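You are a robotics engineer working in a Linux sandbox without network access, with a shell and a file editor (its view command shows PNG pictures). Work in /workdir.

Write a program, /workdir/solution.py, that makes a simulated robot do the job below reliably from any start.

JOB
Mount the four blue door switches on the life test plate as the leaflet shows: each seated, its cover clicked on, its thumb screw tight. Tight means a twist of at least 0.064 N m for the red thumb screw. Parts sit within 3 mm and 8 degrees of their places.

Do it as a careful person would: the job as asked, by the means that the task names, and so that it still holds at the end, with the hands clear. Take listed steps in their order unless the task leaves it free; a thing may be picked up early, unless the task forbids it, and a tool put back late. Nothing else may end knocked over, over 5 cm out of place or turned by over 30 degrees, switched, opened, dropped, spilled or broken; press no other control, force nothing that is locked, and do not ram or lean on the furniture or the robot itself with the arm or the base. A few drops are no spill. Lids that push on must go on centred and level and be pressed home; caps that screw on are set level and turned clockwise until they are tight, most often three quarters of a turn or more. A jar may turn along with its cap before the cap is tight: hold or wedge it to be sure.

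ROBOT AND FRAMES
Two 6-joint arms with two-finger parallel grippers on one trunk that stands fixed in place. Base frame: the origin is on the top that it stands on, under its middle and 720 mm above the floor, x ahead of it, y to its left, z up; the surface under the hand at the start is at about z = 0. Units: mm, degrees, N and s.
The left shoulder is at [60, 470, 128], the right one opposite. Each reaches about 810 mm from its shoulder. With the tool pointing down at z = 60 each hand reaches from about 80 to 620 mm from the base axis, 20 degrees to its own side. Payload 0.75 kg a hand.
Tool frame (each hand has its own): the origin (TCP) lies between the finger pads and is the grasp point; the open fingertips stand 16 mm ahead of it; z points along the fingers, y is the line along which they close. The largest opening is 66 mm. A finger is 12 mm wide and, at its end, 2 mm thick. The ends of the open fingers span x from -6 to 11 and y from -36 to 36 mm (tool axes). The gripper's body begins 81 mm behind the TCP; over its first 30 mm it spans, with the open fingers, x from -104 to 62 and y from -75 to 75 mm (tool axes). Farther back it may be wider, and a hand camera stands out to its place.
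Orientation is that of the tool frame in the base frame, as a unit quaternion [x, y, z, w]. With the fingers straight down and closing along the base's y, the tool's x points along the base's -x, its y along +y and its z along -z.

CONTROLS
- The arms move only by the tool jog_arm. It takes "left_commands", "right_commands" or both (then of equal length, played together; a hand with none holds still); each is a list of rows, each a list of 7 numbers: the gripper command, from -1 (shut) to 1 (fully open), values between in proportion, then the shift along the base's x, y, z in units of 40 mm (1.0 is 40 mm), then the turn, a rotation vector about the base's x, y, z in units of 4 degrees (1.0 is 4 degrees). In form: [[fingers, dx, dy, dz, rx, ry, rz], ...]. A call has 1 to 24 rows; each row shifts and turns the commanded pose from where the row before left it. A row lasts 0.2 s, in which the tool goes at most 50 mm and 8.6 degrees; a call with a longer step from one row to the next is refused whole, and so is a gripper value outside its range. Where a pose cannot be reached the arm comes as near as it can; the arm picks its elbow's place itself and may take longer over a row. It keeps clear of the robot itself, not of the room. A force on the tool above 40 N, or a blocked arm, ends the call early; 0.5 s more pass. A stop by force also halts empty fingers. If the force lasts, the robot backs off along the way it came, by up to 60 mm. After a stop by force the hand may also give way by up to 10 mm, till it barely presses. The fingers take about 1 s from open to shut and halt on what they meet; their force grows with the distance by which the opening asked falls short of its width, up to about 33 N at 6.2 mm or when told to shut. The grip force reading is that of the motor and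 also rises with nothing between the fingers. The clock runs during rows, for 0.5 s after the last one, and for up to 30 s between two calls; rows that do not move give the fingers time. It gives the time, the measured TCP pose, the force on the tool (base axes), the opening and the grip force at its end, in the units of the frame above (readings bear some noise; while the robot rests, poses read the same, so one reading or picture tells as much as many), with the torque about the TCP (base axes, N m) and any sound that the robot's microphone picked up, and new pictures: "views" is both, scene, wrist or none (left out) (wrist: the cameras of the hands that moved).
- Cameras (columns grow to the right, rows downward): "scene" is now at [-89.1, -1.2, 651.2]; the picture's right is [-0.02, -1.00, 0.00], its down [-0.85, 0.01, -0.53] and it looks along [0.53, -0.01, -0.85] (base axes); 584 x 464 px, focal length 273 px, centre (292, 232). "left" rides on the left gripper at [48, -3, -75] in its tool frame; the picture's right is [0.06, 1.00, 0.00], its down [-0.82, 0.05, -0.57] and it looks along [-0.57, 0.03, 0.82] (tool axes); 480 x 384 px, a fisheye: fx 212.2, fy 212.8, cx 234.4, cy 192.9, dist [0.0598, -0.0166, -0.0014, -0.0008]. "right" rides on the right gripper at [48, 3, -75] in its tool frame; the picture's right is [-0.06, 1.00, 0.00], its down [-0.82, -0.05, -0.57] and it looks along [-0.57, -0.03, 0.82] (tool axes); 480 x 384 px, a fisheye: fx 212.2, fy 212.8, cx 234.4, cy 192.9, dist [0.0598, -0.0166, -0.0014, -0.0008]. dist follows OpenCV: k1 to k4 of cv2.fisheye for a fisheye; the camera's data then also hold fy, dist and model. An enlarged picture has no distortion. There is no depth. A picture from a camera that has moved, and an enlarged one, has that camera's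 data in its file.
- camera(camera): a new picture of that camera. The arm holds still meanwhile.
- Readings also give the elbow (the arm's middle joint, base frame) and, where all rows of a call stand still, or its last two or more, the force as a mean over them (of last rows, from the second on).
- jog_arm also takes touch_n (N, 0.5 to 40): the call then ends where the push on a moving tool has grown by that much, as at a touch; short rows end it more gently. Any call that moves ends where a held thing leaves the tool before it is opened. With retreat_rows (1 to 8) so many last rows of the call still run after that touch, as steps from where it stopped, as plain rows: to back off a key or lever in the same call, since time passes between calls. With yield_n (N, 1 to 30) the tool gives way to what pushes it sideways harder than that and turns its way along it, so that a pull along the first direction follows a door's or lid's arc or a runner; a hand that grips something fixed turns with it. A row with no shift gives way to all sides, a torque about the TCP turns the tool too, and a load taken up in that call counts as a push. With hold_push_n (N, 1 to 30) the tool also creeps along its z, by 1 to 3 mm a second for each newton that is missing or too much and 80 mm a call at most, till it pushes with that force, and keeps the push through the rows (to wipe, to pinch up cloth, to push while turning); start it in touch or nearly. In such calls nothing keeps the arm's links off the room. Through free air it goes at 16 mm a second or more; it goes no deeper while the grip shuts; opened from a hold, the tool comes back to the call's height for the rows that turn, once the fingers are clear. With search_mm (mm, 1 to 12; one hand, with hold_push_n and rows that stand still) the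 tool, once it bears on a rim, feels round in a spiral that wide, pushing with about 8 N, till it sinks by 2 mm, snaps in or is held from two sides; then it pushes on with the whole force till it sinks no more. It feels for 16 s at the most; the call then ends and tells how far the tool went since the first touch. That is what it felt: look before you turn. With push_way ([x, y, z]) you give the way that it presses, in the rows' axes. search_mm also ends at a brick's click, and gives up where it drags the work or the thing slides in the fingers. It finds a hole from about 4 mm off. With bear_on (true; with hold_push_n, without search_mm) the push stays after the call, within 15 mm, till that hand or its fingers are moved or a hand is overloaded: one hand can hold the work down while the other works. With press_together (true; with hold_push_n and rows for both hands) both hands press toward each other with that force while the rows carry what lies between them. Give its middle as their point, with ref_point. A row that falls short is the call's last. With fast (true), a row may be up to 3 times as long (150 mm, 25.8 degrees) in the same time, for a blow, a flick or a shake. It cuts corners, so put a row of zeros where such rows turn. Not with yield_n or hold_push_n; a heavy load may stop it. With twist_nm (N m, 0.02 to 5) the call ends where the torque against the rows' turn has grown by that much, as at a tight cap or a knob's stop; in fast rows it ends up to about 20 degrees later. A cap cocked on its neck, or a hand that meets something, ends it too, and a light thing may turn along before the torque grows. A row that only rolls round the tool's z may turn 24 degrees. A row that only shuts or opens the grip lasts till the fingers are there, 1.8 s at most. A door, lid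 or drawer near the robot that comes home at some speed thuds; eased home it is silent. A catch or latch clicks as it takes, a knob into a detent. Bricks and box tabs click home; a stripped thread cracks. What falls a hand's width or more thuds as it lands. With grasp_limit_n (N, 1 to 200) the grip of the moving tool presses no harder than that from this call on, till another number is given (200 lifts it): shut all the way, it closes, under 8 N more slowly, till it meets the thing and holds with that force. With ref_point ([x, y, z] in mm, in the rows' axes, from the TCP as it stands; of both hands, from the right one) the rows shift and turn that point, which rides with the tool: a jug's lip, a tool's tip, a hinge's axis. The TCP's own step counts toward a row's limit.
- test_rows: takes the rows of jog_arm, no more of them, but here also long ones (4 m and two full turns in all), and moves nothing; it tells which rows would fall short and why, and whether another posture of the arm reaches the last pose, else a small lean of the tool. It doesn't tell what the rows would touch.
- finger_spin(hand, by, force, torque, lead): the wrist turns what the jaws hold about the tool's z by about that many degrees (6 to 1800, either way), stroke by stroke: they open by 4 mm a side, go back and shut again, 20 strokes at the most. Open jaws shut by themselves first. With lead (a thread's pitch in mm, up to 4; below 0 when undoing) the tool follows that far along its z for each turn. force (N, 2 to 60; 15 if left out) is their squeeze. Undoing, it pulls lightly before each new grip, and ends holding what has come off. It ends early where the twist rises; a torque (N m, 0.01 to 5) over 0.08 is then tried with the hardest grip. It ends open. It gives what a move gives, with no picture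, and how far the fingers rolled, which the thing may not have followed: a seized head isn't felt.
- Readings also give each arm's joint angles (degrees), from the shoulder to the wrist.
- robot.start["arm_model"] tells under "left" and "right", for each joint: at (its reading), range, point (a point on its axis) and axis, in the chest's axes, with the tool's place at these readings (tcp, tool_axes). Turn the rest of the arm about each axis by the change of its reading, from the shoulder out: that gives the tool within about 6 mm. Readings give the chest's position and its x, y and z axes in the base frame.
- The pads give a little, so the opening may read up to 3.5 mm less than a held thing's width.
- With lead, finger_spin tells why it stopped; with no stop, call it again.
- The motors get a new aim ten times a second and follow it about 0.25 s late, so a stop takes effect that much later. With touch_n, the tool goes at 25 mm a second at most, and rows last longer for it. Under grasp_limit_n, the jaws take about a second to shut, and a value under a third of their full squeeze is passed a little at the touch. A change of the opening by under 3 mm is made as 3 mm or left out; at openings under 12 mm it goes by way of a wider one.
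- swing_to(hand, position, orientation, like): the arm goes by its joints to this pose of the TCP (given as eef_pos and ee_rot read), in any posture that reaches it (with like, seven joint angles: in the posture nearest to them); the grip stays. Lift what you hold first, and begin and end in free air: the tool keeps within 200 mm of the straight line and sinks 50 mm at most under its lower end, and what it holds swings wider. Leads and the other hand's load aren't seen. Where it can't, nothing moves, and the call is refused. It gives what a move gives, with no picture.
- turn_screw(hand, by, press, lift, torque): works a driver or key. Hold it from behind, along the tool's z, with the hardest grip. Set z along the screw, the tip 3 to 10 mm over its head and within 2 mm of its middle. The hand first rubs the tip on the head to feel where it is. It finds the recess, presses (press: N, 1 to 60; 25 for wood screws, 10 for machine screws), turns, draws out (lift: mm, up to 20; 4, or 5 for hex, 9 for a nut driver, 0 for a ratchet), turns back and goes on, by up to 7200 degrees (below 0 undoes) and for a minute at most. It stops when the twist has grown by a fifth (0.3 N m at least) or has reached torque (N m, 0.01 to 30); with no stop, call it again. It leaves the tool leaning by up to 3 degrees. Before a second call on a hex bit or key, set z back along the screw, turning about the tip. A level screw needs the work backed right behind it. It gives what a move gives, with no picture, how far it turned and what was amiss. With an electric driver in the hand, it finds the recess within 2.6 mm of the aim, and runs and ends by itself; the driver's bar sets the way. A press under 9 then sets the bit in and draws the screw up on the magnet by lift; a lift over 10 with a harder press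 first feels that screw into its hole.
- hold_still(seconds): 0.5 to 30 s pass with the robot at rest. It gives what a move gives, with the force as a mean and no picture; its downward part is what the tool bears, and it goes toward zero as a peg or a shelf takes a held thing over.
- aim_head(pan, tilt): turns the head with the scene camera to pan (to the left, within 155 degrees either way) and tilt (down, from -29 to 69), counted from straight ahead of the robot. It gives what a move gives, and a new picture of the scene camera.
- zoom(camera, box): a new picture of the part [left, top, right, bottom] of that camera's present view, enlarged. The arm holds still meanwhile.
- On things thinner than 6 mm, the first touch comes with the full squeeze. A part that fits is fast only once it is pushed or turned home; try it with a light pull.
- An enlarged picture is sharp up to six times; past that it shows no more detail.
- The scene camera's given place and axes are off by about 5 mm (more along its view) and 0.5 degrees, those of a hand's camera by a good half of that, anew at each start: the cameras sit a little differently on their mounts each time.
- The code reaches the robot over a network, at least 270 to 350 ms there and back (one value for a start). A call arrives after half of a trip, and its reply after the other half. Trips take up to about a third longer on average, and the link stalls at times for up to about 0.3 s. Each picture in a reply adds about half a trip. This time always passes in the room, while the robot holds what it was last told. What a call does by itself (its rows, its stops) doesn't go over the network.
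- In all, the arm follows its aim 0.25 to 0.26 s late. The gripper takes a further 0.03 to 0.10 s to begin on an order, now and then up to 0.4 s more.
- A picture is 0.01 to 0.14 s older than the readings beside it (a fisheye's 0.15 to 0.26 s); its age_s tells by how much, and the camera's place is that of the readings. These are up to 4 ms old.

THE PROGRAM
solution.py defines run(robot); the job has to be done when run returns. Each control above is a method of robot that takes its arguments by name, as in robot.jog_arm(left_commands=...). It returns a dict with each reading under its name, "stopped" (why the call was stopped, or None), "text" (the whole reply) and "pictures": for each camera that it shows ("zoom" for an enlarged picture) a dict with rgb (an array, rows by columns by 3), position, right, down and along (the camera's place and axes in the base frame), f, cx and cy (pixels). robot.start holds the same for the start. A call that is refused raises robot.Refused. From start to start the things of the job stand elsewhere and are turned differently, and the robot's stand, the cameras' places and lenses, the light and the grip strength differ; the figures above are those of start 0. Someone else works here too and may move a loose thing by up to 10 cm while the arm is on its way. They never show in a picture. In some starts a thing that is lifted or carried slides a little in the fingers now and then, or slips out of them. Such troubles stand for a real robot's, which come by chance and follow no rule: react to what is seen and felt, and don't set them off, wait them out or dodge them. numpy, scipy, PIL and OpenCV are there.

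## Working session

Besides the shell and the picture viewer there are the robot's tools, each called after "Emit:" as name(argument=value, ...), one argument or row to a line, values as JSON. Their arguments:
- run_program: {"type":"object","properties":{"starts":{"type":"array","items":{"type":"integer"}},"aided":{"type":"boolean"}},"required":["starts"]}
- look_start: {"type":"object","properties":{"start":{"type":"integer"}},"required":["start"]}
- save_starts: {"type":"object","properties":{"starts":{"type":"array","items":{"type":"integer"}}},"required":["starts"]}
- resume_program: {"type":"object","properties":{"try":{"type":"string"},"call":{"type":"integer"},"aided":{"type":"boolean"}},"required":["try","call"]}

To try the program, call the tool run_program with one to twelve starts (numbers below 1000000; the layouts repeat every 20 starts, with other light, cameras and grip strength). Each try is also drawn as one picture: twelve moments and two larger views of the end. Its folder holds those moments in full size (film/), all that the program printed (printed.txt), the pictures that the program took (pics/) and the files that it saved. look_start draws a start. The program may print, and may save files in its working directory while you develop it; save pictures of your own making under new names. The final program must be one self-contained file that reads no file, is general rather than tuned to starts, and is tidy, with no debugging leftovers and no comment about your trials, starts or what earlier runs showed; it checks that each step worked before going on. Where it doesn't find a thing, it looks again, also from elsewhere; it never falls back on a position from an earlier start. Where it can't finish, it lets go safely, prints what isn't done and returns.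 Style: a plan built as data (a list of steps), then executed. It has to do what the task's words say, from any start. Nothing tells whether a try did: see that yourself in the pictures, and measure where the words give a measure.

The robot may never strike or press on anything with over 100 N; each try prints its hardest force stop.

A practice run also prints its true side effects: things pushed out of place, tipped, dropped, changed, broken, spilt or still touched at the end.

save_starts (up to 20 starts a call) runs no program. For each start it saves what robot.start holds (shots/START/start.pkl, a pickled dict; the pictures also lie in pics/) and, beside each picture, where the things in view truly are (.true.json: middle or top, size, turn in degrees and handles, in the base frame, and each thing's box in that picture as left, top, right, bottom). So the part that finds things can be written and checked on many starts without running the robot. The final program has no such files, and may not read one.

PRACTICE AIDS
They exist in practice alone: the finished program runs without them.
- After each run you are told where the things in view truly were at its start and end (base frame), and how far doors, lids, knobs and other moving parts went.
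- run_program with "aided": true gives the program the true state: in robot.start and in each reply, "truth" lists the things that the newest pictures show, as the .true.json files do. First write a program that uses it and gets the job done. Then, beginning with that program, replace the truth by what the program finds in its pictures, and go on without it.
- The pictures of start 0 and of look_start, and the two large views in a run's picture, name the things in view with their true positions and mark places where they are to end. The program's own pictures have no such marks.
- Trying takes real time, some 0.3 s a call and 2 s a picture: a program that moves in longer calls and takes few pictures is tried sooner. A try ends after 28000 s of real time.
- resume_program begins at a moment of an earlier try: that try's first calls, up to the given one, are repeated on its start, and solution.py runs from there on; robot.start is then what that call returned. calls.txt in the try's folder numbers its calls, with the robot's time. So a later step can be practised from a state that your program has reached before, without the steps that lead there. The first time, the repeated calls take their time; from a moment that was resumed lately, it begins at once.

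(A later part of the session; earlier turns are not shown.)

```bash
cd /workdir; cat src/d_vision.py
```

```text
# ---------------------------------------------------------------- pictures and pose fitting

def ramp(values, low, high):
    return np.clip((values - low) / (high - low), 0, 1)


def camera_pose(data):
    axes = np.array([data["right"], data["down"], data["along"]], float).T
    return pose(Rotation.from_matrix(axes).as_matrix(), data["position"])


class Picture:
    """An undistorted picture; frame is the camera's pose in the space in which things are located."""

    def __init__(self, rgb, f, centre, frame, bright=None):
        self.rgb, self.f, self.centre, self.frame = np.asarray(rgb, np.uint8), f, centre, frame
        self.size = np.array(self.rgb.shape[1::-1])
        self.bright = bright or max(np.percentile(self.rgb[::4, ::4].max(2), 80), 60)
        self._blurred = {}

    @classmethod
    def of(cls, data, frame=None):
        return cls(data["rgb"], data["f"], np.array([data["cx"], data["cy"]]) - 0.5, camera_pose(data) if frame is None else frame)

    def around(self, points, margin):
        """The part of the picture that shows these points, with a margin in mm."""
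        pixels, margin = self.project(points), margin * self.scale(np.mean(points, 0))
        low = np.clip(pixels.min(0) - margin, 0, self.size - 24).astype(int)
        high = np.clip(pixels.max(0) + margin, low + 24, self.size).astype(int)
        return Picture(self.rgb[low[1]:high[1], low[0]:high[0]], self.f, self.centre - low, self.frame, self.bright)

    def within(self, frame):
        """The same picture, for locating things in that frame."""
        return Picture(self.rgb, self.f, self.centre, inv(frame) @ self.frame, self.bright)

    def halved(self):
        rgb = cv2.resize(self.rgb, None, fx=0.5, fy=0.5, interpolation=cv2.INTER_AREA)
        return Picture(rgb, self.f / 2, (self.centre - 0.5) / 2, self.frame, self.bright)

    @cached_property
    def stuff(self):
        """How much each pixel looks like each kind of stuff."""
        smooth = self.blurred(0.8)
        red, green, blue = np.moveaxis(np.log(smooth + 6), 2, 0)
        stuff = np.ones((8, *red.shape), np.float32)
        glaring = ramp(blue - green, 0.16, 0.24) * ramp(blue - 2 * green + red, 0.08, 0.16) * ramp(smooth[..., 2] / self.bright, 0.6, 0.8)
        stuff[BLUE] = np.maximum(ramp(blue - green, 0.33, 0.5) * ramp(blue - red, 0.4, 0.6), glaring)
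        stuff[RED] = ramp(red - green, 0.45, 0.8)
        stuff[GREEN] = ramp(green - np.maximum(red, blue), 0.08, 0.24)
        plain = 1 - stuff[BLUE:DARK].max(0)
        stuff[DARK] = plain * ramp(smooth.max(2) / self.bright, 0.65, 0.4)
        stuff[GREY] = plain * ramp(blue - red, 0.45, 0.25)
        stuff[[STEEL, MIRROR]] = 0.3 + 0.7 * plain
        return stuff

    @cached_property
    def shade(self):
        """How bright each pixel is, compared with the bare bench around it."""
        brightness, plain = self.blurred(1.0).mean(2), self.stuff[GREY] > 0.5
        usual = np.median(brightness[plain]) if plain.any() else self.bright
        bench = cv2.medianBlur(np.where(plain & (brightness > 0.6 * usual), brightness, usual).astype(np.uint8), 61)
        return brightness / np.maximum(bench, 1)

    def differs(self, earlier):
        """How clearly each pixel has changed since an earlier picture from the same place."""
        change = np.log((self.blurred(1.0) + 12) / (earlier.blurred(1.0) + 12))
        return ramp(np.abs(change - np.median(change, axis=(0, 1))).max(2), 0.12, 0.25)

    def covered(self, things):
        """The pixels in which these things, (body, pose) each, should show."""
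        mask = np.zeros(self.rgb.shape[:2], np.uint8)
        for body, frame in things:
            for corners in body.solids:
                if apply(inv(self.frame) @ frame, corners)[:, 2].min() > 10:
                    cv2.fillConvexPoly(mask, cv2.convexHull(self.project(apply(frame, corners)).round().astype(np.int32)), 1)
        return cv2.dilate(mask, np.ones((5, 5))) > 0

    def blurred(self, sigma):
        sigma = round(2 ** (round(2 * np.log2(sigma)) / 2), 2)
        if sigma not in self._blurred:
            self._blurred[sigma] = cv2.GaussianBlur(self.rgb.astype(np.float32), (0, 0), sigma)
        return self._blurred[sigma]

    def project(self, points):
        local = apply(inv(self.frame), points)
        return local[..., :2] / np.maximum(local[..., 2:], 1) * self.f + self.centre

    def holds(self, pixels, margin=3):
        return ((pixels >= margin) & (pixels < self.size - margin)).all(-1)

    def rays(self, pixels):
        return unit(np.insert((np.asarray(pixels) - self.centre) / self.f, 2, 1, axis=-1)) @ self.frame[:3, :3].T

    def on_level(self, pixel, z):
        """The point at height z that shows at a pixel."""
        ray = self.rays(pixel)
        return self.frame[:3, 3] + ray * (z - self.frame[2, 3]) / ray[2]

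    def scale(self, point):
        """Pixels per mm at a point."""
        return self.f / max(apply(inv(self.frame), point)[2], 1)


def lookup(image, pixels):
    pixels = pixels.astype(np.float32)
    return cv2.remap(image, pixels[..., 0], pixels[..., 1], cv2.INTER_LINEAR, borderMode=cv2.BORDER_REPLICATE)


class Trace:
    """The edges of a body that a picture should show, and where it does show them."""

    def __init__(self, picture, body, frame, screens=()):
        eye = apply(inv(frame), picture.frame[:3, 3])
        index, across, stuff = body.outline(eye, [(other, inv(frame) @ place) for other, place in screens])
        keep = picture.holds(picture.project(apply(frame, body.points[index])))
        self.picture, self.body = picture, body
        self.index, self.across, self.stuff = index[keep], across[keep], stuff[:, keep]
        self.points = body.points[self.index]
        plain = (self.stuff[0] == self.stuff[1]) & (self.stuff[0] != ANY)
        self.weight = body.length[self.index] * np.where(plain, 0.5, 1.0)
        self.scale = picture.scale(apply(frame, body.middle))
        self.lay(frame)

    def lay(self, frame):
        def project(points):
            return self.picture.project(apply(frame, points))
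        self.pixels = project(self.points)
        self.tangent = unit(project(self.points + 0.1 * self.body.tangents[self.index]) - self.pixels)
        self.normal = self.tangent[:, ::-1] * [-1, 1]
        self.normal *= np.sign(((project(self.points + 0.1 * self.across) - self.pixels) * self.normal).sum(1))[:, None]

    def match(self, frame, spread):
        """Seek each edge along its normal; spread (pixels) is how far off it is likely to be."""
        self.lay(frame)
        step = max(0.7, spread / 4)
        offsets = np.arange(-13, 14) * step
        line = self.pixels[:, None] + self.normal[:, None] * offsets[:, None]
        image = self.picture.blurred(max(0.7, 0.6 * step))
        aside = self.tangent[:, None] * max(1.5, step, 0.35 * self.scale)
        colour = sum(lookup(image, line + k * aside) for k in (-1, 0, 1)) / 3
        contrast = np.zeros(line.shape[:2])
        contrast[:, 1:-1] = norm(colour[:, 2:] - colour[:, :-2], axis=2)
        relative = contrast / (norm(colour, axis=2) + 40)
        score = np.maximum(relative - 0.008, 0) / (relative + 0.03)
        reach = int(np.clip(round(2.2 / step), 2, 3))
        for material in np.unique(self.stuff[self.stuff != ANY]):
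            likeness = lookup(self.picture.stuff[material], line)
            for side, roll in ((0, reach), (1, -reach)):
                shown = np.roll(likeness, roll, 1)
                own, other = self.stuff[side] == material, self.stuff[1 - side] == material
                score[own] *= 0.1 + 0.9 * shown[own]
                if material in (BLUE, RED, GREEN):
                    score[other & ~own] *= 1 - 0.85 * shown[other & ~own]
        score *= (contrast >= np.roll(contrast, 1, 1)) & (contrast > np.roll(contrast, -1, 1))
        score[:, :reach] = score[:, -reach:] = 0
        odds = (score * np.exp(-0.5 * (offsets / (1.5 * spread)) ** 2)) ** 2
        best = odds.argmax(1).clip(1, len(offsets) - 2)
        rows = np.arange(len(best))
        before, peak, after = (contrast[rows, best + k] for k in (-1, 0, 1))
        self.offset = offsets[best] + step * np.clip(0.5 * (after - before) / (2 * peak - before - after + 1e-6), -1, 1)
        self.target = self.pixels + self.normal * self.offset[:, None]
        self.strength = score[rows, best]
        self.trust = self.weight * self.strength * (odds[rows, best] / (odds.sum(1) + 1e-9)) ** 2

    def equations(self, frame, pivot):
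        """Each edge's miss in pixels, and its change with a shift and a turn about the pivot."""
        camera = self.picture.frame
        world = apply(frame, self.points)
        local = apply(inv(camera), world)
        flat = local[:, :2] / local[:, 2:]
        miss = ((self.target - flat * self.picture.f - self.picture.centre) * self.normal).sum(1)
        slope = np.c_[self.normal, -(self.normal * flat).sum(1)] * (self.picture.f / local[:, 2:]) @ camera[:3, :3].T
        return miss, np.c_[slope, np.radians(np.cross(world - pivot, slope))]

    @property
    def tolerance(self):
        return max(0.8, 0.22 * self.scale)


@dataclass
class Fit:
    frame: np.ndarray
    quality: float = 0.0    # share of the expected edges that were found in place; less where few are in view


def fit(picture, body, guess, spread=3.0, sigma=(10, 10, 10, 10, 10, 10), screens=()):
    """Refine a body's pose on a picture's edges.

    spread is how far off the guess may look (mm); sigma weighs the pull toward the guess (mm and degrees).
    """
    frame, stiffness = guess, np.diag(1 / np.square(sigma))
    trace = Trace(picture, body, frame, screens)
    spreads = np.geomspace(max(spread * trace.scale, 2.0), 1.5 * trace.tolerance, 4 + int(min(spread, 4)))
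    for k, pixels in enumerate(spreads):
        if k in (2, len(spreads) - 1):
            trace = Trace(picture, body, frame, screens)
        if len(trace.index) < 10:
            return Fit(guess)
        trace.match(frame, pixels)
        for width in (1.5 * pixels, pixels, 0.7 * pixels):
            pivot = apply(frame, body.middle)
            miss, slope = trace.equations(frame, pivot)
            weight = trace.trust / (1 + (miss / width) ** 2) ** 2 / (3 * width ** 2)
            drift = np.r_[apply(guess, body.middle) - pivot, rotvec(guess[:3, :3] @ frame[:3, :3].T)]
            step = np.linalg.solve(slope.T @ (slope * weight[:, None]) + stiffness, slope.T @ (miss * weight) + stiffness @ drift)
            frame = shift(*step[:3]) @ turned_about(frame, rot(step[3:]), pivot)
    miss = trace.equations(frame, pivot)[0]
    found = ramp(trace.strength, 0.1, 0.45) * np.exp(-0.5 * (miss / trace.tolerance) ** 2)
    return Fit(frame, found @ trace.weight / max(trace.weight.sum(), 150))


def search(picture, body, frames, radius, screens=(), keep=4):
    """Slide each of the poses across the picture by up to radius (mm); the best, as (score, pixel shift, pose)."""
    scale = picture.scale(apply(frames[0], body.middle))
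    shrink = min(1.0, 1.3 / scale)
    image = cv2.resize(picture.blurred(max(0.7, 0.4 / shrink)), None, fx=shrink, fy=shrink, interpolation=cv2.INTER_AREA)
    level = norm(image, axis=2) + 40
    dx, dy = (cv2.Sobel(image, cv2.CV_32F, *order) / 4 / level[..., None] for order in ((1, 0), (0, 1)))
    whole = np.sqrt((dx ** 2 + dy ** 2).sum(2)) + 1e-6
    layers = []
    for heading in np.arange(8) * np.pi / 8:
        along = norm(dx * np.cos(heading) + dy * np.sin(heading), axis=2)
        layers.append(cv2.dilate(((along / whole) ** 4 * ramp(whole, 0.015, 0.09)).astype(np.float32), np.ones((3, 3))))
    layers += [cv2.resize(layer, image.shape[1::-1], interpolation=cv2.INTER_AREA) for layer in picture.stuff]
    reach = int(radius * scale * shrink) + 1
    layers = np.pad(np.array(layers), ((0, 0), (reach, reach), (reach, reach)), constant_values=0.2)
    windows = np.lib.stride_tricks.sliding_window_view(layers, (2 * reach + 1, 2 * reach + 1), axis=(1, 2))

    def votes(layer, pixels, weight):
        u, v = np.clip(np.rint((pixels + 0.5) * shrink - 0.5).astype(int), 0, np.array(image.shape[1::-1]) - 1).T
        return np.tensordot(weight.astype(np.float32), windows[layer, v, u], 1)

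    found = []
    for frame in frames:
        trace = Trace(picture, body, frame, screens)
        if len(trace.index) < 10:
            continue
        heading = np.rint(np.arctan2(trace.normal[:, 1], trace.normal[:, 0]) * 8 / np.pi).astype(int) % 8
        score = votes(heading, trace.pixels, trace.weight)
        for side, sign in ((0, -1), (1, 1)):
            border = (trace.stuff[side] != trace.stuff[1 - side]) & np.isin(trace.stuff[side], (BLUE, RED, GREEN))
            inward = sign * trace.normal[border] * max(scale, 1.5)
            for way in (1, -1) if border.any() else ():
                score += way * votes(8 + trace.stuff[side][border], trace.pixels[border] + way * inward, trace.weight[border])
        score /= trace.weight.sum() ** 0.75
        v, u = np.unravel_index(score.argmax(), score.shape)
        found.append((score[v, u], (np.array([u, v]) - reach) / shrink, frame))
    return sorted(found, key=lambda item: -item[0])[:keep]


def slid_level(picture, body, frame, pixels):
    """The pose moved at its own height so that it shows shifted by so many pixels."""
    middle = apply(frame, body.middle)
    return shift(*(picture.on_level(picture.project(middle) + pixels, middle[2]) - middle)) @ frame
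```

```bash
cd /workdir; cat src/e_arm.py
```

```text
# ---------------------------------------------------------------- the arms

UPPER_ARM, FOREARM, HAND, ELBOW_BEND = 305.94, 300.0, 199.7, 11.31
SAG = np.array([0, 0.215, 0.17, 0.95, 0.62, 0])             # how far a joint sags, degrees for each N m of weight
FRICTION = np.array([0.29, 0.145, 0.25, 0.12, 0.12, 0.27])  # how far it trails its aim, degrees
LOAD_FRICTION = np.array([0, 0.093, 0.093, 0.2, 0.2, 0])    # and how much farther for each N m
ERROR_SPREAD = np.array([1.5, 0.8, 0.8, 3, 2, 2.5, 6, 6, 6, 0.7, 0.7, 0.7, 0.5, 0.5, 0.5, 0.3, 0.3, 0.3])
STOPS = np.array([76.7, *[np.inf] * 5])     # farther in, the arm would meet the trunk
BENCH_MIDDLE = np.array([280.0, 50, 0])
DOWN = turn(y=180)


class Trouble(Exception):
    """A step did not work out; the scene has to be looked at anew."""


class Tight(Trouble):
    """A turn of the wrist met more twist than it was allowed to."""


class Linkage:
    """Kinematics of one arm."""

    def __init__(self, side):
        self.sign = 1 if side == "right" else -1
        self.shoulder = np.array([60.0, -470 * self.sign, 128])

    def links(self, joints):
        """The frames at the shoulder, the elbow, the wrist and the tool."""
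        a, b, c, d, e, f = joints
        shoulder = shift(*self.shoulder) @ turn(z=self.sign * a)
        elbow = shoulder @ turn(y=b + ELBOW_BEND) @ shift(z=UPPER_ARM) @ turn(y=c - ELBOW_BEND)
        wrist = elbow @ shift(z=FOREARM) @ turn(z=self.sign * d) @ turn(y=e)
        return shoulder, elbow, wrist, wrist @ turn(z=self.sign * f) @ shift(z=HAND)

    def tool(self, joints):
        return self.links(joints)[3]

    def solve(self, tools):
        """Joint angles for a tool pose, or for an array of them."""
        x, y, z = np.moveaxis(tools[..., :3, 3] - HAND * tools[..., :3, 2] - self.shoulder, -1, 0)
        heading, out = np.arctan2(y, x), np.hypot(x, y)
        bend = np.arccos(np.clip((out ** 2 + z ** 2 - UPPER_ARM ** 2 - FOREARM ** 2) / (2 * UPPER_ARM * FOREARM), -1, 1))
        lean = np.arctan2(out, z) - np.arctan2(FOREARM * np.sin(bend), UPPER_ARM + FOREARM * np.cos(bend))
        cos_h, sin_h, cos_p, sin_p = np.cos(heading), np.sin(heading), np.cos(lean + bend), np.sin(lean + bend)
        forearm = np.stack([cos_h * cos_p, sin_h * cos_p, -sin_p, -sin_h, cos_h, 0 * x, cos_h * sin_p, sin_h * sin_p, cos_p], -1)
        rest = forearm.reshape(*np.shape(x), 3, 3) @ tools[..., :3, :3]
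        angles = [self.sign * heading, lean, bend, self.sign * np.arctan2(rest[..., 1, 2], rest[..., 0, 2]),
                  np.arccos(np.clip(rest[..., 2, 2], -1, 1)), self.sign * np.arctan2(rest[..., 2, 1], -rest[..., 2, 0])]
        return np.degrees(np.stack(angles, -1)) + [0, -ELBOW_BEND, ELBOW_BEND, 0, 0, 0]

    def jacobian(self, joints, point):
        """Shift of a point that rides with the tool (mm) and turn of the tool (degrees), per degree of each joint."""
        shoulder, elbow, wrist, _ = self.links(joints)
        hinges = ((shoulder, 2, self.sign), (shoulder, 1, 1), (elbow, 1, 1), (elbow, 2, self.sign), (wrist, 1, 1), (wrist, 2, self.sign))
        axes = np.array([sign * frame[:3, axis] for frame, axis, sign in hinges])
        levers = np.array([point - frame[:3, 3] for frame, _, _ in hinges])
        return np.c_[np.radians(np.cross(axes, levers)), axes].T

    def lag(self, joints):
        """How far the motors must aim ahead of the joints against the arm's weight, and against friction."""
        shoulder, elbow, wrist, tool = (frame[:3, 3] for frame in self.links(joints))
        torque = np.zeros(6)
        for weight, point, count in ((5.9, (shoulder + elbow) / 2, 2), (6.9, (elbow + wrist) / 2, 4), (6.4, 0.58 * wrist + 0.42 * tool, 6)):
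            torque[:count] -= weight * np.degrees(self.jacobian(joints, point)[2, :count]) / 1000
        return -SAG * torque, FRICTION + LOAD_FRICTION * np.abs(torque)


class Arm:
    """One arm, moved by its joints. Poses are true ones: the readings corrected by what the hand camera has shown."""

    def __init__(self, robot, side):
        self.robot, self.side, self.linkage = robot, side, Linkage(side)
        self.lens, self.grip, self.holding, self.clicked = robot.start["pictures"][side], 1.0, False, False
        self.take(robot.start)
        self.aim = self.read
        self.stated_mount = inv(self.linkage.tool(self.read)) @ camera_pose(self.lens)
        self.measured_mount = self.stated_mount
        self.sightings = []
        self.adopt(np.zeros(18))

    def take(self, reply):
        self.reply = reply
        rotation = Rotation.from_quat(reply[self.side + "_ee_rot"]).as_matrix()
        self.read = self.linkage.solve(pose(rotation, reply[self.side + "_eef_pos"]))
        self.opening = reply[self.side + "_opening"]
        self.clicked |= any(line.startswith("heard") and "snap" in line for line in reply.get("text", "").splitlines())
        held, self.holding = self.holding, self.grip < -0.9 and self.opening > 5
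        if held and self.grip < -0.9 and not self.holding:
            raise Trouble(f"the part slipped out of the {self.side} hand")

    def adopt(self, errors):
        """Take these as the errors of the joints' readings, of the arm's stand and of its camera's mount."""
        self.errors, self.offsets = errors, errors[:6]
        self.base = shift(*BENCH_MIDDLE) @ twist(errors[6:12]) @ shift(*-BENCH_MIDDLE)
        self.mount = twist(errors[12:]) @ self.measured_mount

    def calibrate(self, seen, known):
        """Refit the errors with one more sighting of a fixture whose pose is known."""
        self.sightings.append((self.read, inv(self.pose @ self.mount) @ seen @ inv(known)))

        def misses(errors):
            self.adopt(errors)
            rows = [errors / ERROR_SPREAD]
            for read, view in self.sightings:
                tool = self.tool(read)
                error, spot = tool @ self.mount @ view, apply(tool, (0, 0, 50))
                rows.append(np.r_[(apply(error, spot) - spot) / 0.4, rotvec(error) / 0.2])
            return np.concatenate(rows)

        self.adopt(least_squares(misses, self.errors, method="lm", x_scale=ERROR_SPREAD, xtol=1e-4, ftol=1e-4).x)

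    def tool(self, read):
        return self.base @ self.linkage.tool(read + self.offsets)

    def solve(self, tools):
        """The readings at which the tool has these poses."""
        return self.linkage.solve(inv(self.base) @ tools) - self.offsets

    @property
    def pose(self):
        return self.tool(self.read)

    @property
    def fingers(self):
        return make_fingers(self.opening), self.pose

    def between(self, start, end, mm=36.0, degrees=7.5):
        """Joint angles at even steps from start to end, each short enough for a row."""
        count = 1
        while True:
            steps = [start + (end - start) * k / count for k in range(count + 1)]
            tools = [self.linkage.tool(step) for step in steps]
            excess = max(np.max(np.array(gap(a, b)) / (mm, degrees)) for a, b in zip(tools, tools[1:]))
            if excess <= 1 and np.abs(end - start).max() < 1.5 * degrees * count:
                return steps[1:]
            count = max(count + 1, int(count * excess))

    def rows(self, aims):
        tools = [self.linkage.tool(aim) for aim in [self.aim, *aims]]
        shifts = np.diff(np.round([tool[:3, 3] for tool in tools], 1), axis=0)    # the robot rounds shifts to 0.1 mm
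        return [[self.grip, *(step / 40).tolist(), *(rotvec(b[:3, :3] @ a[:3, :3].T) / 4).tolist()]
                for step, a, b in zip(shifts, tools, tools[1:])]

    def play(self, aims, **options):
        """Send the motors through these aims, a row each."""
        for first in range(0, len(aims), 24):
            batch = aims[first:first + 24]
            self.take(self.robot.jog_arm(**{self.side + "_commands": self.rows(batch)}, **options))
            self.aim = batch[-1]
            if self.reply["stopped"] or "out of reach" in self.reply["text"]:
                reason = self.reply["stopped"] or "out of reach"
                self.anchor()
                raise (Tight if "torque" in reason else Trouble)(f"the {self.side} arm was held up ({reason})")

    def anchor(self, aim=None):
        """Give the motors their aim outright, as rows add up small errors; without one they stop pushing."""
        self.aim = self.aim_for(self.read, 0) if aim is None else aim
        tool = self.linkage.tool(self.aim)
        self.take(self.robot.swing_to(hand=self.side, position=tool[:3, 3].round(1).tolist(),
                                      orientation=Rotation.from_matrix(tool[:3, :3]).as_quat().tolist(),
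                                      like=list(self.reply[self.side + "_joint angles"])))

    def aim_for(self, wanted, way):
        """Where the motors must aim for the joints to come to rest at wanted, turning that way (-1 to 1)."""
        sag, friction = self.linkage.lag(wanted)
        return np.minimum(wanted + sag + way * friction, STOPS)

    def travel(self, postures):
        """Go through postures in free air, with a short halt at each."""
        aims, start = [self.aim], self.read
        for wanted in postures:
            aims += self.between(aims[-1], self.aim_for(wanted, np.clip((wanted - start) / 0.2, -1, 1)))
            aims.append(aims[-1])
            start = wanted
        self.play(aims[1:-1])
        self.anchor(self.aim)

    def glide(self, goal, mm=5.0):
        """Go to a near pose in a straight line, taking up the joints' friction at once."""
        distance, angle = gap(self.pose, goal)
        count = int(max(distance / mm, angle / (0.6 * mm))) + 1
        path = self.solve(np.array([blend(self.pose, goal, k / count) for k in range(count + 1)]))
        way = np.clip((path[-1] - path[0]) / 0.2, -1, 1)
        aims = [self.aim_for(wanted, way * (1 if k else 0.8)) for k, wanted in enumerate(path)]
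        self.play(self.between(self.aim, aims[0]) + aims[1:])

    def settle(self, goal, point, within=0.8, height=1.5, tries=6):
        """Glide to a pose till a point of the tool frame lies that near to its place, sideways and in height."""
        for _ in range(tries):
            self.glide(goal)
            miss = apply(self.pose, point) - apply(goal, point)
            if norm(miss[:2]) < within and abs(miss[2]) < height:
                break

    def set_opening(self, opening):
        self.grip = float(np.clip(opening / 33 - 1, -1, 1))
        self.play([self.aim])

    def push_down(self, force, rows, **options):
        """Press straight down with a force while so many rows stand still."""
        commands = {self.side + "_commands": [[self.grip, 0, 0, 0, 0, 0, 0]] * rows}
        self.take(self.robot.jog_arm(**commands, hold_push_n=force, push_way=[0, 0, -1], **options))
        self.anchor()

    @property
    def rolled(self):
        """How far the wrist is turned clockwise, as the hand sees it."""
        return self.linkage.sign * self.read[5]

    def roll(self, angle, step, **options):
        """Turn the wrist to this angle, by so many degrees a row."""
        change = self.linkage.sign * angle - self.aim[5]
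        self.play([self.aim + np.eye(6)[5] * part for part in np.linspace(0, change, int(abs(change) / step) + 2)[1:]], **options)

    def look(self, points, least=30):
        """An enlarged picture of the hand camera that takes in these points."""
        local = apply(inv(self.pose @ self.mount), points)
        local[:, 2] = np.maximum(local[:, 2], 0.4 * norm(local, axis=1))
        matrix = np.array([[self.lens["f"], 0, self.lens["cx"]], [0, self.lens["fy"], self.lens["cy"]], [0, 0, 1]])
        pixels = cv2.fisheye.distortPoints((local[:, :2] / local[:, 2:])[None], matrix, np.array(self.lens["dist"], float))[0]
        half = np.clip(np.ptp(pixels, axis=0).max() / 2, least, 130)
        middle = np.clip((pixels.min(0) + pixels.max(0)) / 2, half + 20, np.array(self.lens["rgb"].shape[1::-1]) - half - 20)
        data = self.robot.zoom(camera=self.side, box=np.r_[middle - half, middle + half].round().astype(int).tolist())["pictures"]["zoom"]
        self.read = self.linkage.solve(camera_pose(data) @ inv(self.stated_mount))
        return Picture.of(data, self.pose @ self.mount)

    def measure_mount(self):
        """Find where the camera truly sits by the fingertips in its picture."""
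        fingers, frame = self.fingers
        picture = self.look(apply(frame, box(-5, 15, -48, 48, -15, 25)))
        _, pixels, _ = search(picture, fingers, [frame], 10)[0]
        middle = apply(frame, fingers.middle)
        guess = shift(*picture.frame[:3, :2] @ pixels / picture.scale(middle)) @ frame
        found = fit(picture, fingers, guess, sigma=(5, 5, 5, 0.15, 0.15, 0.15))
        if found.quality > 0.4:
            self.measured_mount = inv(found.frame) @ picture.frame
            self.adopt(self.errors)
        return found.quality
```

```bash
cd /workdir; cat src/f_survey.py
```

```text
# ---------------------------------------------------------------- finding things on the bench

BENCH = box(-10, 560, -340, 480, 0, 40)     # where the things of the job may lie
LOOKOUTS = at_height(np.array(list(itertools.product((130, 350), (-230, -10, 210, 400)))), 0)    # where a hand looks for them
LEVEL = (30, 30, 0.05, 0.05, 0.05, 20)      # how freely a thing that stands on the bench is fitted
LYING = (30, 30, 2, 8, 8, 20)               # one that may lean on something
FALLEN = (30, 30, 10, 20, 20, 20)           # and one that may lie on top of something


def sharp_picture(robot, whole, focal=1200.0):
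    """One sharp picture of the bench, put together from enlarged ones that are exposed alike."""
    corners = np.clip(whole.project(BENCH), 0, whole.size - 1).round()
    low, high = corners.min(0), corners.max(0)
    factor = focal / whole.f
    tile = (whole.size / factor).astype(int)
    counts = np.ceil((high - low) / (tile - 2)).astype(int)
    centre = (whole.centre - low) * factor
    canvas = np.zeros((*((high - low - 2) * factor).astype(int)[::-1], 3), np.uint8)
    for corner in itertools.product(*(np.linspace(a, b - size, n) for a, b, size, n in zip(low, high, tile, counts))):
        left, top = np.clip(np.round(corner), 0, whole.size - tile).astype(int).tolist()
        right, bottom = left + int(tile[0]), top + int(tile[1])
        part = Picture.of(robot.zoom(camera="scene", box=[left, top, right, bottom])["pictures"]["zoom"])
        small = cv2.resize(part.rgb, (right - left, bottom - top), interpolation=cv2.INTER_AREA)
        gain = np.median((whole.rgb[top:bottom, left:right] + 1.0) / (small + 1.0), axis=(0, 1)).astype(np.float32)
        warp = np.c_[np.eye(2) * focal / part.f, centre - part.centre * focal / part.f]
        cv2.warpAffine(np.clip(part.rgb * gain, 0, 255).astype(np.uint8), warp, canvas.shape[1::-1], canvas,
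                       borderMode=cv2.BORDER_TRANSPARENT)
    return Picture(canvas, focal, centre, part.frame)


def best(fits):
    return max(fits, key=lambda found: found.quality)


def candidates(picture, body, guesses, radius, sigma=LEVEL, keep=3, screens=()):
    """Likely fits of a body that lies within radius of one of the guessed poses, at about that pose's height."""
    view = picture.around(np.vstack([apply(guess, body.bounds) for guess in guesses]), radius + 8)
    return [fit(view, body, slid_level(view, body, guess, pixels), sigma=sigma, screens=screens)
            for _, pixels, guess in search(view, body, guesses, radius, screens, keep)]


def locate(picture, body, guesses, *options, **more):
    return best([Fit(guesses[0]), *candidates(picture, body, guesses, *options, **more)])


def spots(picture, likeness, z, size, least):
    """Places at height z around which the picture is most like something, the likeliest first."""
    scale = picture.scale(picture.on_level(picture.size / 2, z))
    density = cv2.GaussianBlur(likeness.astype(np.float32), (0, 0), size / 4 * scale)
    places = []
    peaks = np.argwhere((density == cv2.dilate(density, np.ones((9, 9)))) & (density > least))
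    for v, u in sorted(peaks, key=lambda peak: -density[tuple(peak)]):
        place = picture.on_level((u, v), z)
        if (BENCH[0, :2] - 60 < place[:2]).all() and (place[:2] < BENCH[-1, :2] + 60).all():
            if all(norm(place - other) > 20 for other in places):
                places.append(place)
    return places


def find_plate(picture):
    """The plate shows as four green sockets in a row."""
    small = picture.halved()
    greens = spots(small, small.stuff[GREEN], 22, 36, 0.25)[:16]
    fits = [Fit(np.eye(4))]
    for a, b in itertools.permutations(greens, 2):
        inner = [min(norm(a + (b - a) * share - other) for other in greens) for share in (1 / 3, 2 / 3)]
        if abs(norm(a - b) - np.ptp(list(STATIONS.values()))) < 16 and max(inner) < 14:
            guess = shift(*(a + b)[:2] / 2) @ turn(z=np.degrees(np.arctan2(*(a - b)[1::-1])) - 90) @ shift(x=-2)
            fits.append(locate(picture, PLATE, [guess @ turn(z=yaw) for yaw in (-3, 0, 3)], 14, (30, 30, 8, 0.3, 0.3, 20), keep=1))
    return best(fits)


def find_leaflets(picture, plate):
    """The leaflets stand in a row behind the plate."""
    leaflets = []
    fits = [locate(picture, LEAFLET, [plate @ shift(210, y) @ turn(z=yaw) for yaw in range(-12, 13, 3)], 110, (30, 30, 3, 0.5, 1, 20), keep=2)
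            for y in range(-640, 300, 160)]
    for found in sorted(fits, key=lambda found: -found.quality):
        if found.quality > 0.35 and all(gap(found.frame, other)[0] > 300 for _, other in leaflets):
            leaflets.append((LEAFLET, found.frame))
    return leaflets


def dark_patches(picture, known):
    """Black oblongs on the bench that are none of the known things, as (pose, width, length)."""
    small = picture.halved()
    dark = (small.shade < 0.55) & (small.stuff[BLUE:DARK].max(0) < 0.5) & ~small.covered(known)
    dark = cv2.morphologyEx(dark.astype(np.uint8), cv2.MORPH_OPEN, np.ones((5, 5)))
    for contour in cv2.findContours(dark, cv2.RETR_EXTERNAL, cv2.CHAIN_APPROX_SIMPLE)[0]:
        outline = np.array([small.on_level(pixel, 12)[:2] for pixel in contour[:, 0]], np.float32)
        middle, (width, length), yaw = cv2.minAreaRect(outline)
        if width > length:
            width, length, yaw = length, width, yaw + 90
        if width > 18 and length > 70 and small.holds(contour[:, 0]).all():
            yield shift(*middle) @ turn(z=yaw), width, length


def find_blocks(picture, known):
    """The black blocks on the bench: the switch carrier, the screw holder and the trays of other jobs."""
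    blocks = []
    for body in (CARRIER, HOLDER):
        fits = [locate(picture, body, [guess @ turn(z=yaw) for yaw in (-6, -3, 0, 3, 6)], 16 + abs(2 * body.high[1] - length) / 2, keep=2)
                for guess, _, length in dark_patches(picture, known + blocks) if abs(2 * body.high[1] - length) < 70]
        if fits and best(fits).quality > 0.53:
            blocks.append((body, best(fits).frame))
    trays = dark_patches(picture, known + blocks)
    return blocks + [(Body([(box(-width / 2, width / 2, -length / 2, length / 2, 0, 30), DARK)]), frame)
                     for frame, width, length in trays if width > 40]


def likely_places(picture, kind, known):
    """Where a picture shows something of a part's colour, apart from the known things."""
    small = picture.halved()
    shown = small.stuff[kind.colour] * ~small.covered(known)
    if kind.colour == GREY:
        shown *= (0.42 < small.shade) & (small.shade < 0.9)
    return spots(small, shown, kind.body.middle[2], 22, 0.45 if kind.colour == GREY else 0.2)


def changed_places(picture, earlier, kind, known):
    """Where something of a part's colour has turned up since an earlier picture, apart from the known things."""
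    small = picture.halved()
    changed = small.differs(earlier.halved()) * ~small.covered(known)
    coloured = changed * small.stuff[kind.colour] * ((small.shade < 0.9) | (kind.colour != GREY))
    scale = small.scale(BENCH_MIDDLE)
    blobs = changed * cv2.dilate(cv2.erode(coloured, np.ones((3, 3))), np.ones((int(20 * scale),) * 2))
    return spots(small, blobs, kind.body.middle[2], 44, 0.2)


def believable(picture, kind, found, things):
    """The fit slid along the line of sight till the part rests on the things.

    It counts the less, the worse that goes and the less of it shows.
    """
    eye, points = picture.frame[:3, 3], apply(found.frame, kind.body.points[::4])
    slides = np.outer(np.arange(-18, 19), unit(points.mean(0) - eye))
    room = distance_to([*things, FLOOR], points + slides[:, None])
    doubts = (norm(slides, axis=1) / 4) ** 2 + np.maximum(-room - 1, 0).sum(1) / 2 + (np.maximum(room.min(1), 0) / 1.5) ** 2
    slide = slides[doubts.argmin()]
    sight = points + slide - eye
    shown = picture.holds(picture.project(points)) & (range_to(things, eye, unit(sight)) > norm(sight, axis=1) - 2)
    shown &= np.isinf(range_to([thing for thing in things if thing[0] is kind.body], eye, unit(sight)))
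    return Fit(shift(*slide) @ found.frame, found.quality * ramp(shown.mean(), 0.25, 0.6) - 0.015 * doubts.min())


def identify(picture, kind, place, things, rare, screens=()):
    """The best fit of a part that lies on the bench about at a place, in one of its usual or of its rare ways."""
    fits = [Fit(shift(*place))]
    for lean, rarity in kind.leans.items():
        if (rarity > 0.02) == rare:
            for found in candidates(picture, kind.body, shift(*place[:2]) @ kind.resting(lean), 20, LYING, 2, [*things, *screens]):
                fits.append(believable(picture, kind, Fit(found.frame, found.quality - rarity), things))
    return best(fits)


def perch(eye, place, things):
    """Where a part that shows at a place would come to lie on the things, along the line of sight."""
    sight = (place - eye) / (place - eye)[2]
    points = place + np.outer(np.arange(84, 9, -2) - place[2], sight)
    room = distance_to([*things, FLOOR], points)
    return points[np.argmax(room < np.r_[np.full(len(room) - 1, 6), np.inf])]


def squared(picture, kind, found, screens):
    """The fit with the part resting squarely on the bench, unless the picture speaks against that."""
    frame, square = kind.alike(found.frame)[0], kind.settled(found.frame)
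    seen, middle = apply(frame, kind.body.middle), apply(square, kind.body.middle)
    square = shift(*picture.on_level(picture.project(seen), middle[2]) - middle) @ square
    rested = fit(picture, kind.body, square, 1.5, (30, 30, 0.8, 0.4, 0.4, 20), screens)
    return Fit(rested.frame if rested.quality > found.quality - 0.06 and kind.lowest(frame) < 5 else frame, found.quality)


def recognise(picture, kind, place, things, fingers, expected=()):
    """The best fit of a part in a close picture: as expected, or else resting on the bench, or else fallen onto something."""
    things = near(things, place, 70)
    screens, found = [fingers, *things], Fit(shift(*place))
    if expected:
        found = believable(picture, kind, locate(picture, kind.body, expected, 14, LYING, 2, screens), things)
    for rare in (False, True):
        if found.quality < kind.sure - 0.08 * rare:
            found = best([found, identify(picture, kind, place, things, rare, [fingers])])
    if found.quality < kind.sure - 0.08 and near(things, place, 25):
        for fallen in candidates(picture, kind.body, shift(*place) @ kind.tumbled, 24, FALLEN, 20, screens):
            fallen = fit(picture, kind.body, fallen.frame, 2, FALLEN, screens)
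            found = best([found, believable(picture, kind, Fit(fallen.frame, fallen.quality - 0.04), things)])
    return squared(picture, kind, found, screens)


def find_parts(picture, kind, count, known, expected, places, trusting):
    """Up to count loose parts of a kind among the known things: at the expected poses, or else at the likely places."""
    sure, least = (0.62, 0.5) if kind.colour == GREY else (0.6, 0.3)
    fits = [locate(picture, kind.body, [frame], 5, (30, 30, 0.3, 3, 3, 20), 1, near(known, frame[:3, 3], 60)) for frame in expected]

    def chosen(lenient):
        parts = []
        for k, found in sorted(enumerate(fits), key=lambda item: -item[1].quality):
            part = Part(kind, found.frame)
            if found.quality > (least if k < lenient else sure) and not any(part.overlaps(other, picture.frame[:3, 3]) for other in parts):
                parts.append(part)
        return parts[:count]

    for rare, place in itertools.product((False, True), places[:count + 12]):
        parts = chosen(0)
        if len(parts) < count and all(norm(part.middle - place) > 24 for part in parts):
            fits.append(identify(picture, kind, place, near(known, place, 50), rare))
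    return chosen(len(fits) if trusting else len(expected))


class Bench:
    """What stands where, as far as the cameras have shown."""

    def __init__(self, robot):
        self.robot, self.plate, self.correction = robot, None, np.eye(4)
        self.fixtures, self.loose, self.mounted = [], [], {}
        self.first = self.last = None   # pictures of the first and the last survey

    def things(self, without=None):
        parts = [part for part in [*self.mounted.values(), *self.loose] if part is not without]
        return self.fixtures + [(part.kind.body, part.frame) for part in parts]

    def home(self, kind, station):
        return self.plate @ shift(y=STATIONS[station]) @ kind.home

    def is_on_plate(self, part):
        return (np.abs(apply(inv(self.plate), part.middle) - PLATE.middle) < (PLATE.high - PLATE.low) / 2)[:2].all()

    def missing(self, kind):
        return len(STATIONS) - sum(part.kind is kind for part in [*self.mounted.values(), *self.loose])

    def pictures(self):
        whole = Picture.of(self.robot.camera(camera="scene")["pictures"]["scene"])
        sharp = sharp_picture(self.robot, whole)
        whole.frame = sharp.frame = self.correction @ sharp.frame
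        return whole, sharp

    def find_plate(self):
        """Find the plate, and from now on take the scene camera's place from it."""
        found = find_plate(self.pictures()[1])
        if found.quality < 0.45:
            raise Trouble("the plate is not in view")
        self.plate = shift(*found.frame[:2, 3]) @ turn(z=rotvec(found.frame)[2])
        self.correction = shift(z=-found.frame[2, 3]) @ self.correction

    def survey(self):
        """Look where the fixtures and the loose parts are now."""
        whole, sharp = self.pictures()
        self.fixtures = [(PLATE, self.plate), (POLE, shift()), (ARM_BASE, shift(60, 470)), (ARM_BASE, shift(60, -470))]
        self.fixtures += find_leaflets(whole, self.plate)
        before, self.loose = self.loose, []
        self.first, self.last = self.first or sharp, sharp
        self.fixtures += find_blocks(sharp, self.things())
        for kind in (SWITCH, SCREW, COVER):
            if self.missing(kind):
                expected = [part.frame for part in before if part.kind is kind]
                self.loose += find_parts(sharp, kind, self.missing(kind), self.things(), expected, self.suspects(kind), sharp is self.first)

    def suspects(self, kind):
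        """Places at which something of a part's colour has turned up that is none of the known things."""
        if self.last is self.first:
            return likely_places(self.last, kind, [thing for thing in self.things() if thing[0] is not PLATE])
        parts = self.things()[len(self.fixtures):]
        return [perch(self.last.frame[:3, 3], place, self.things()) for place in changed_places(self.last, self.first, kind, parts)]
```

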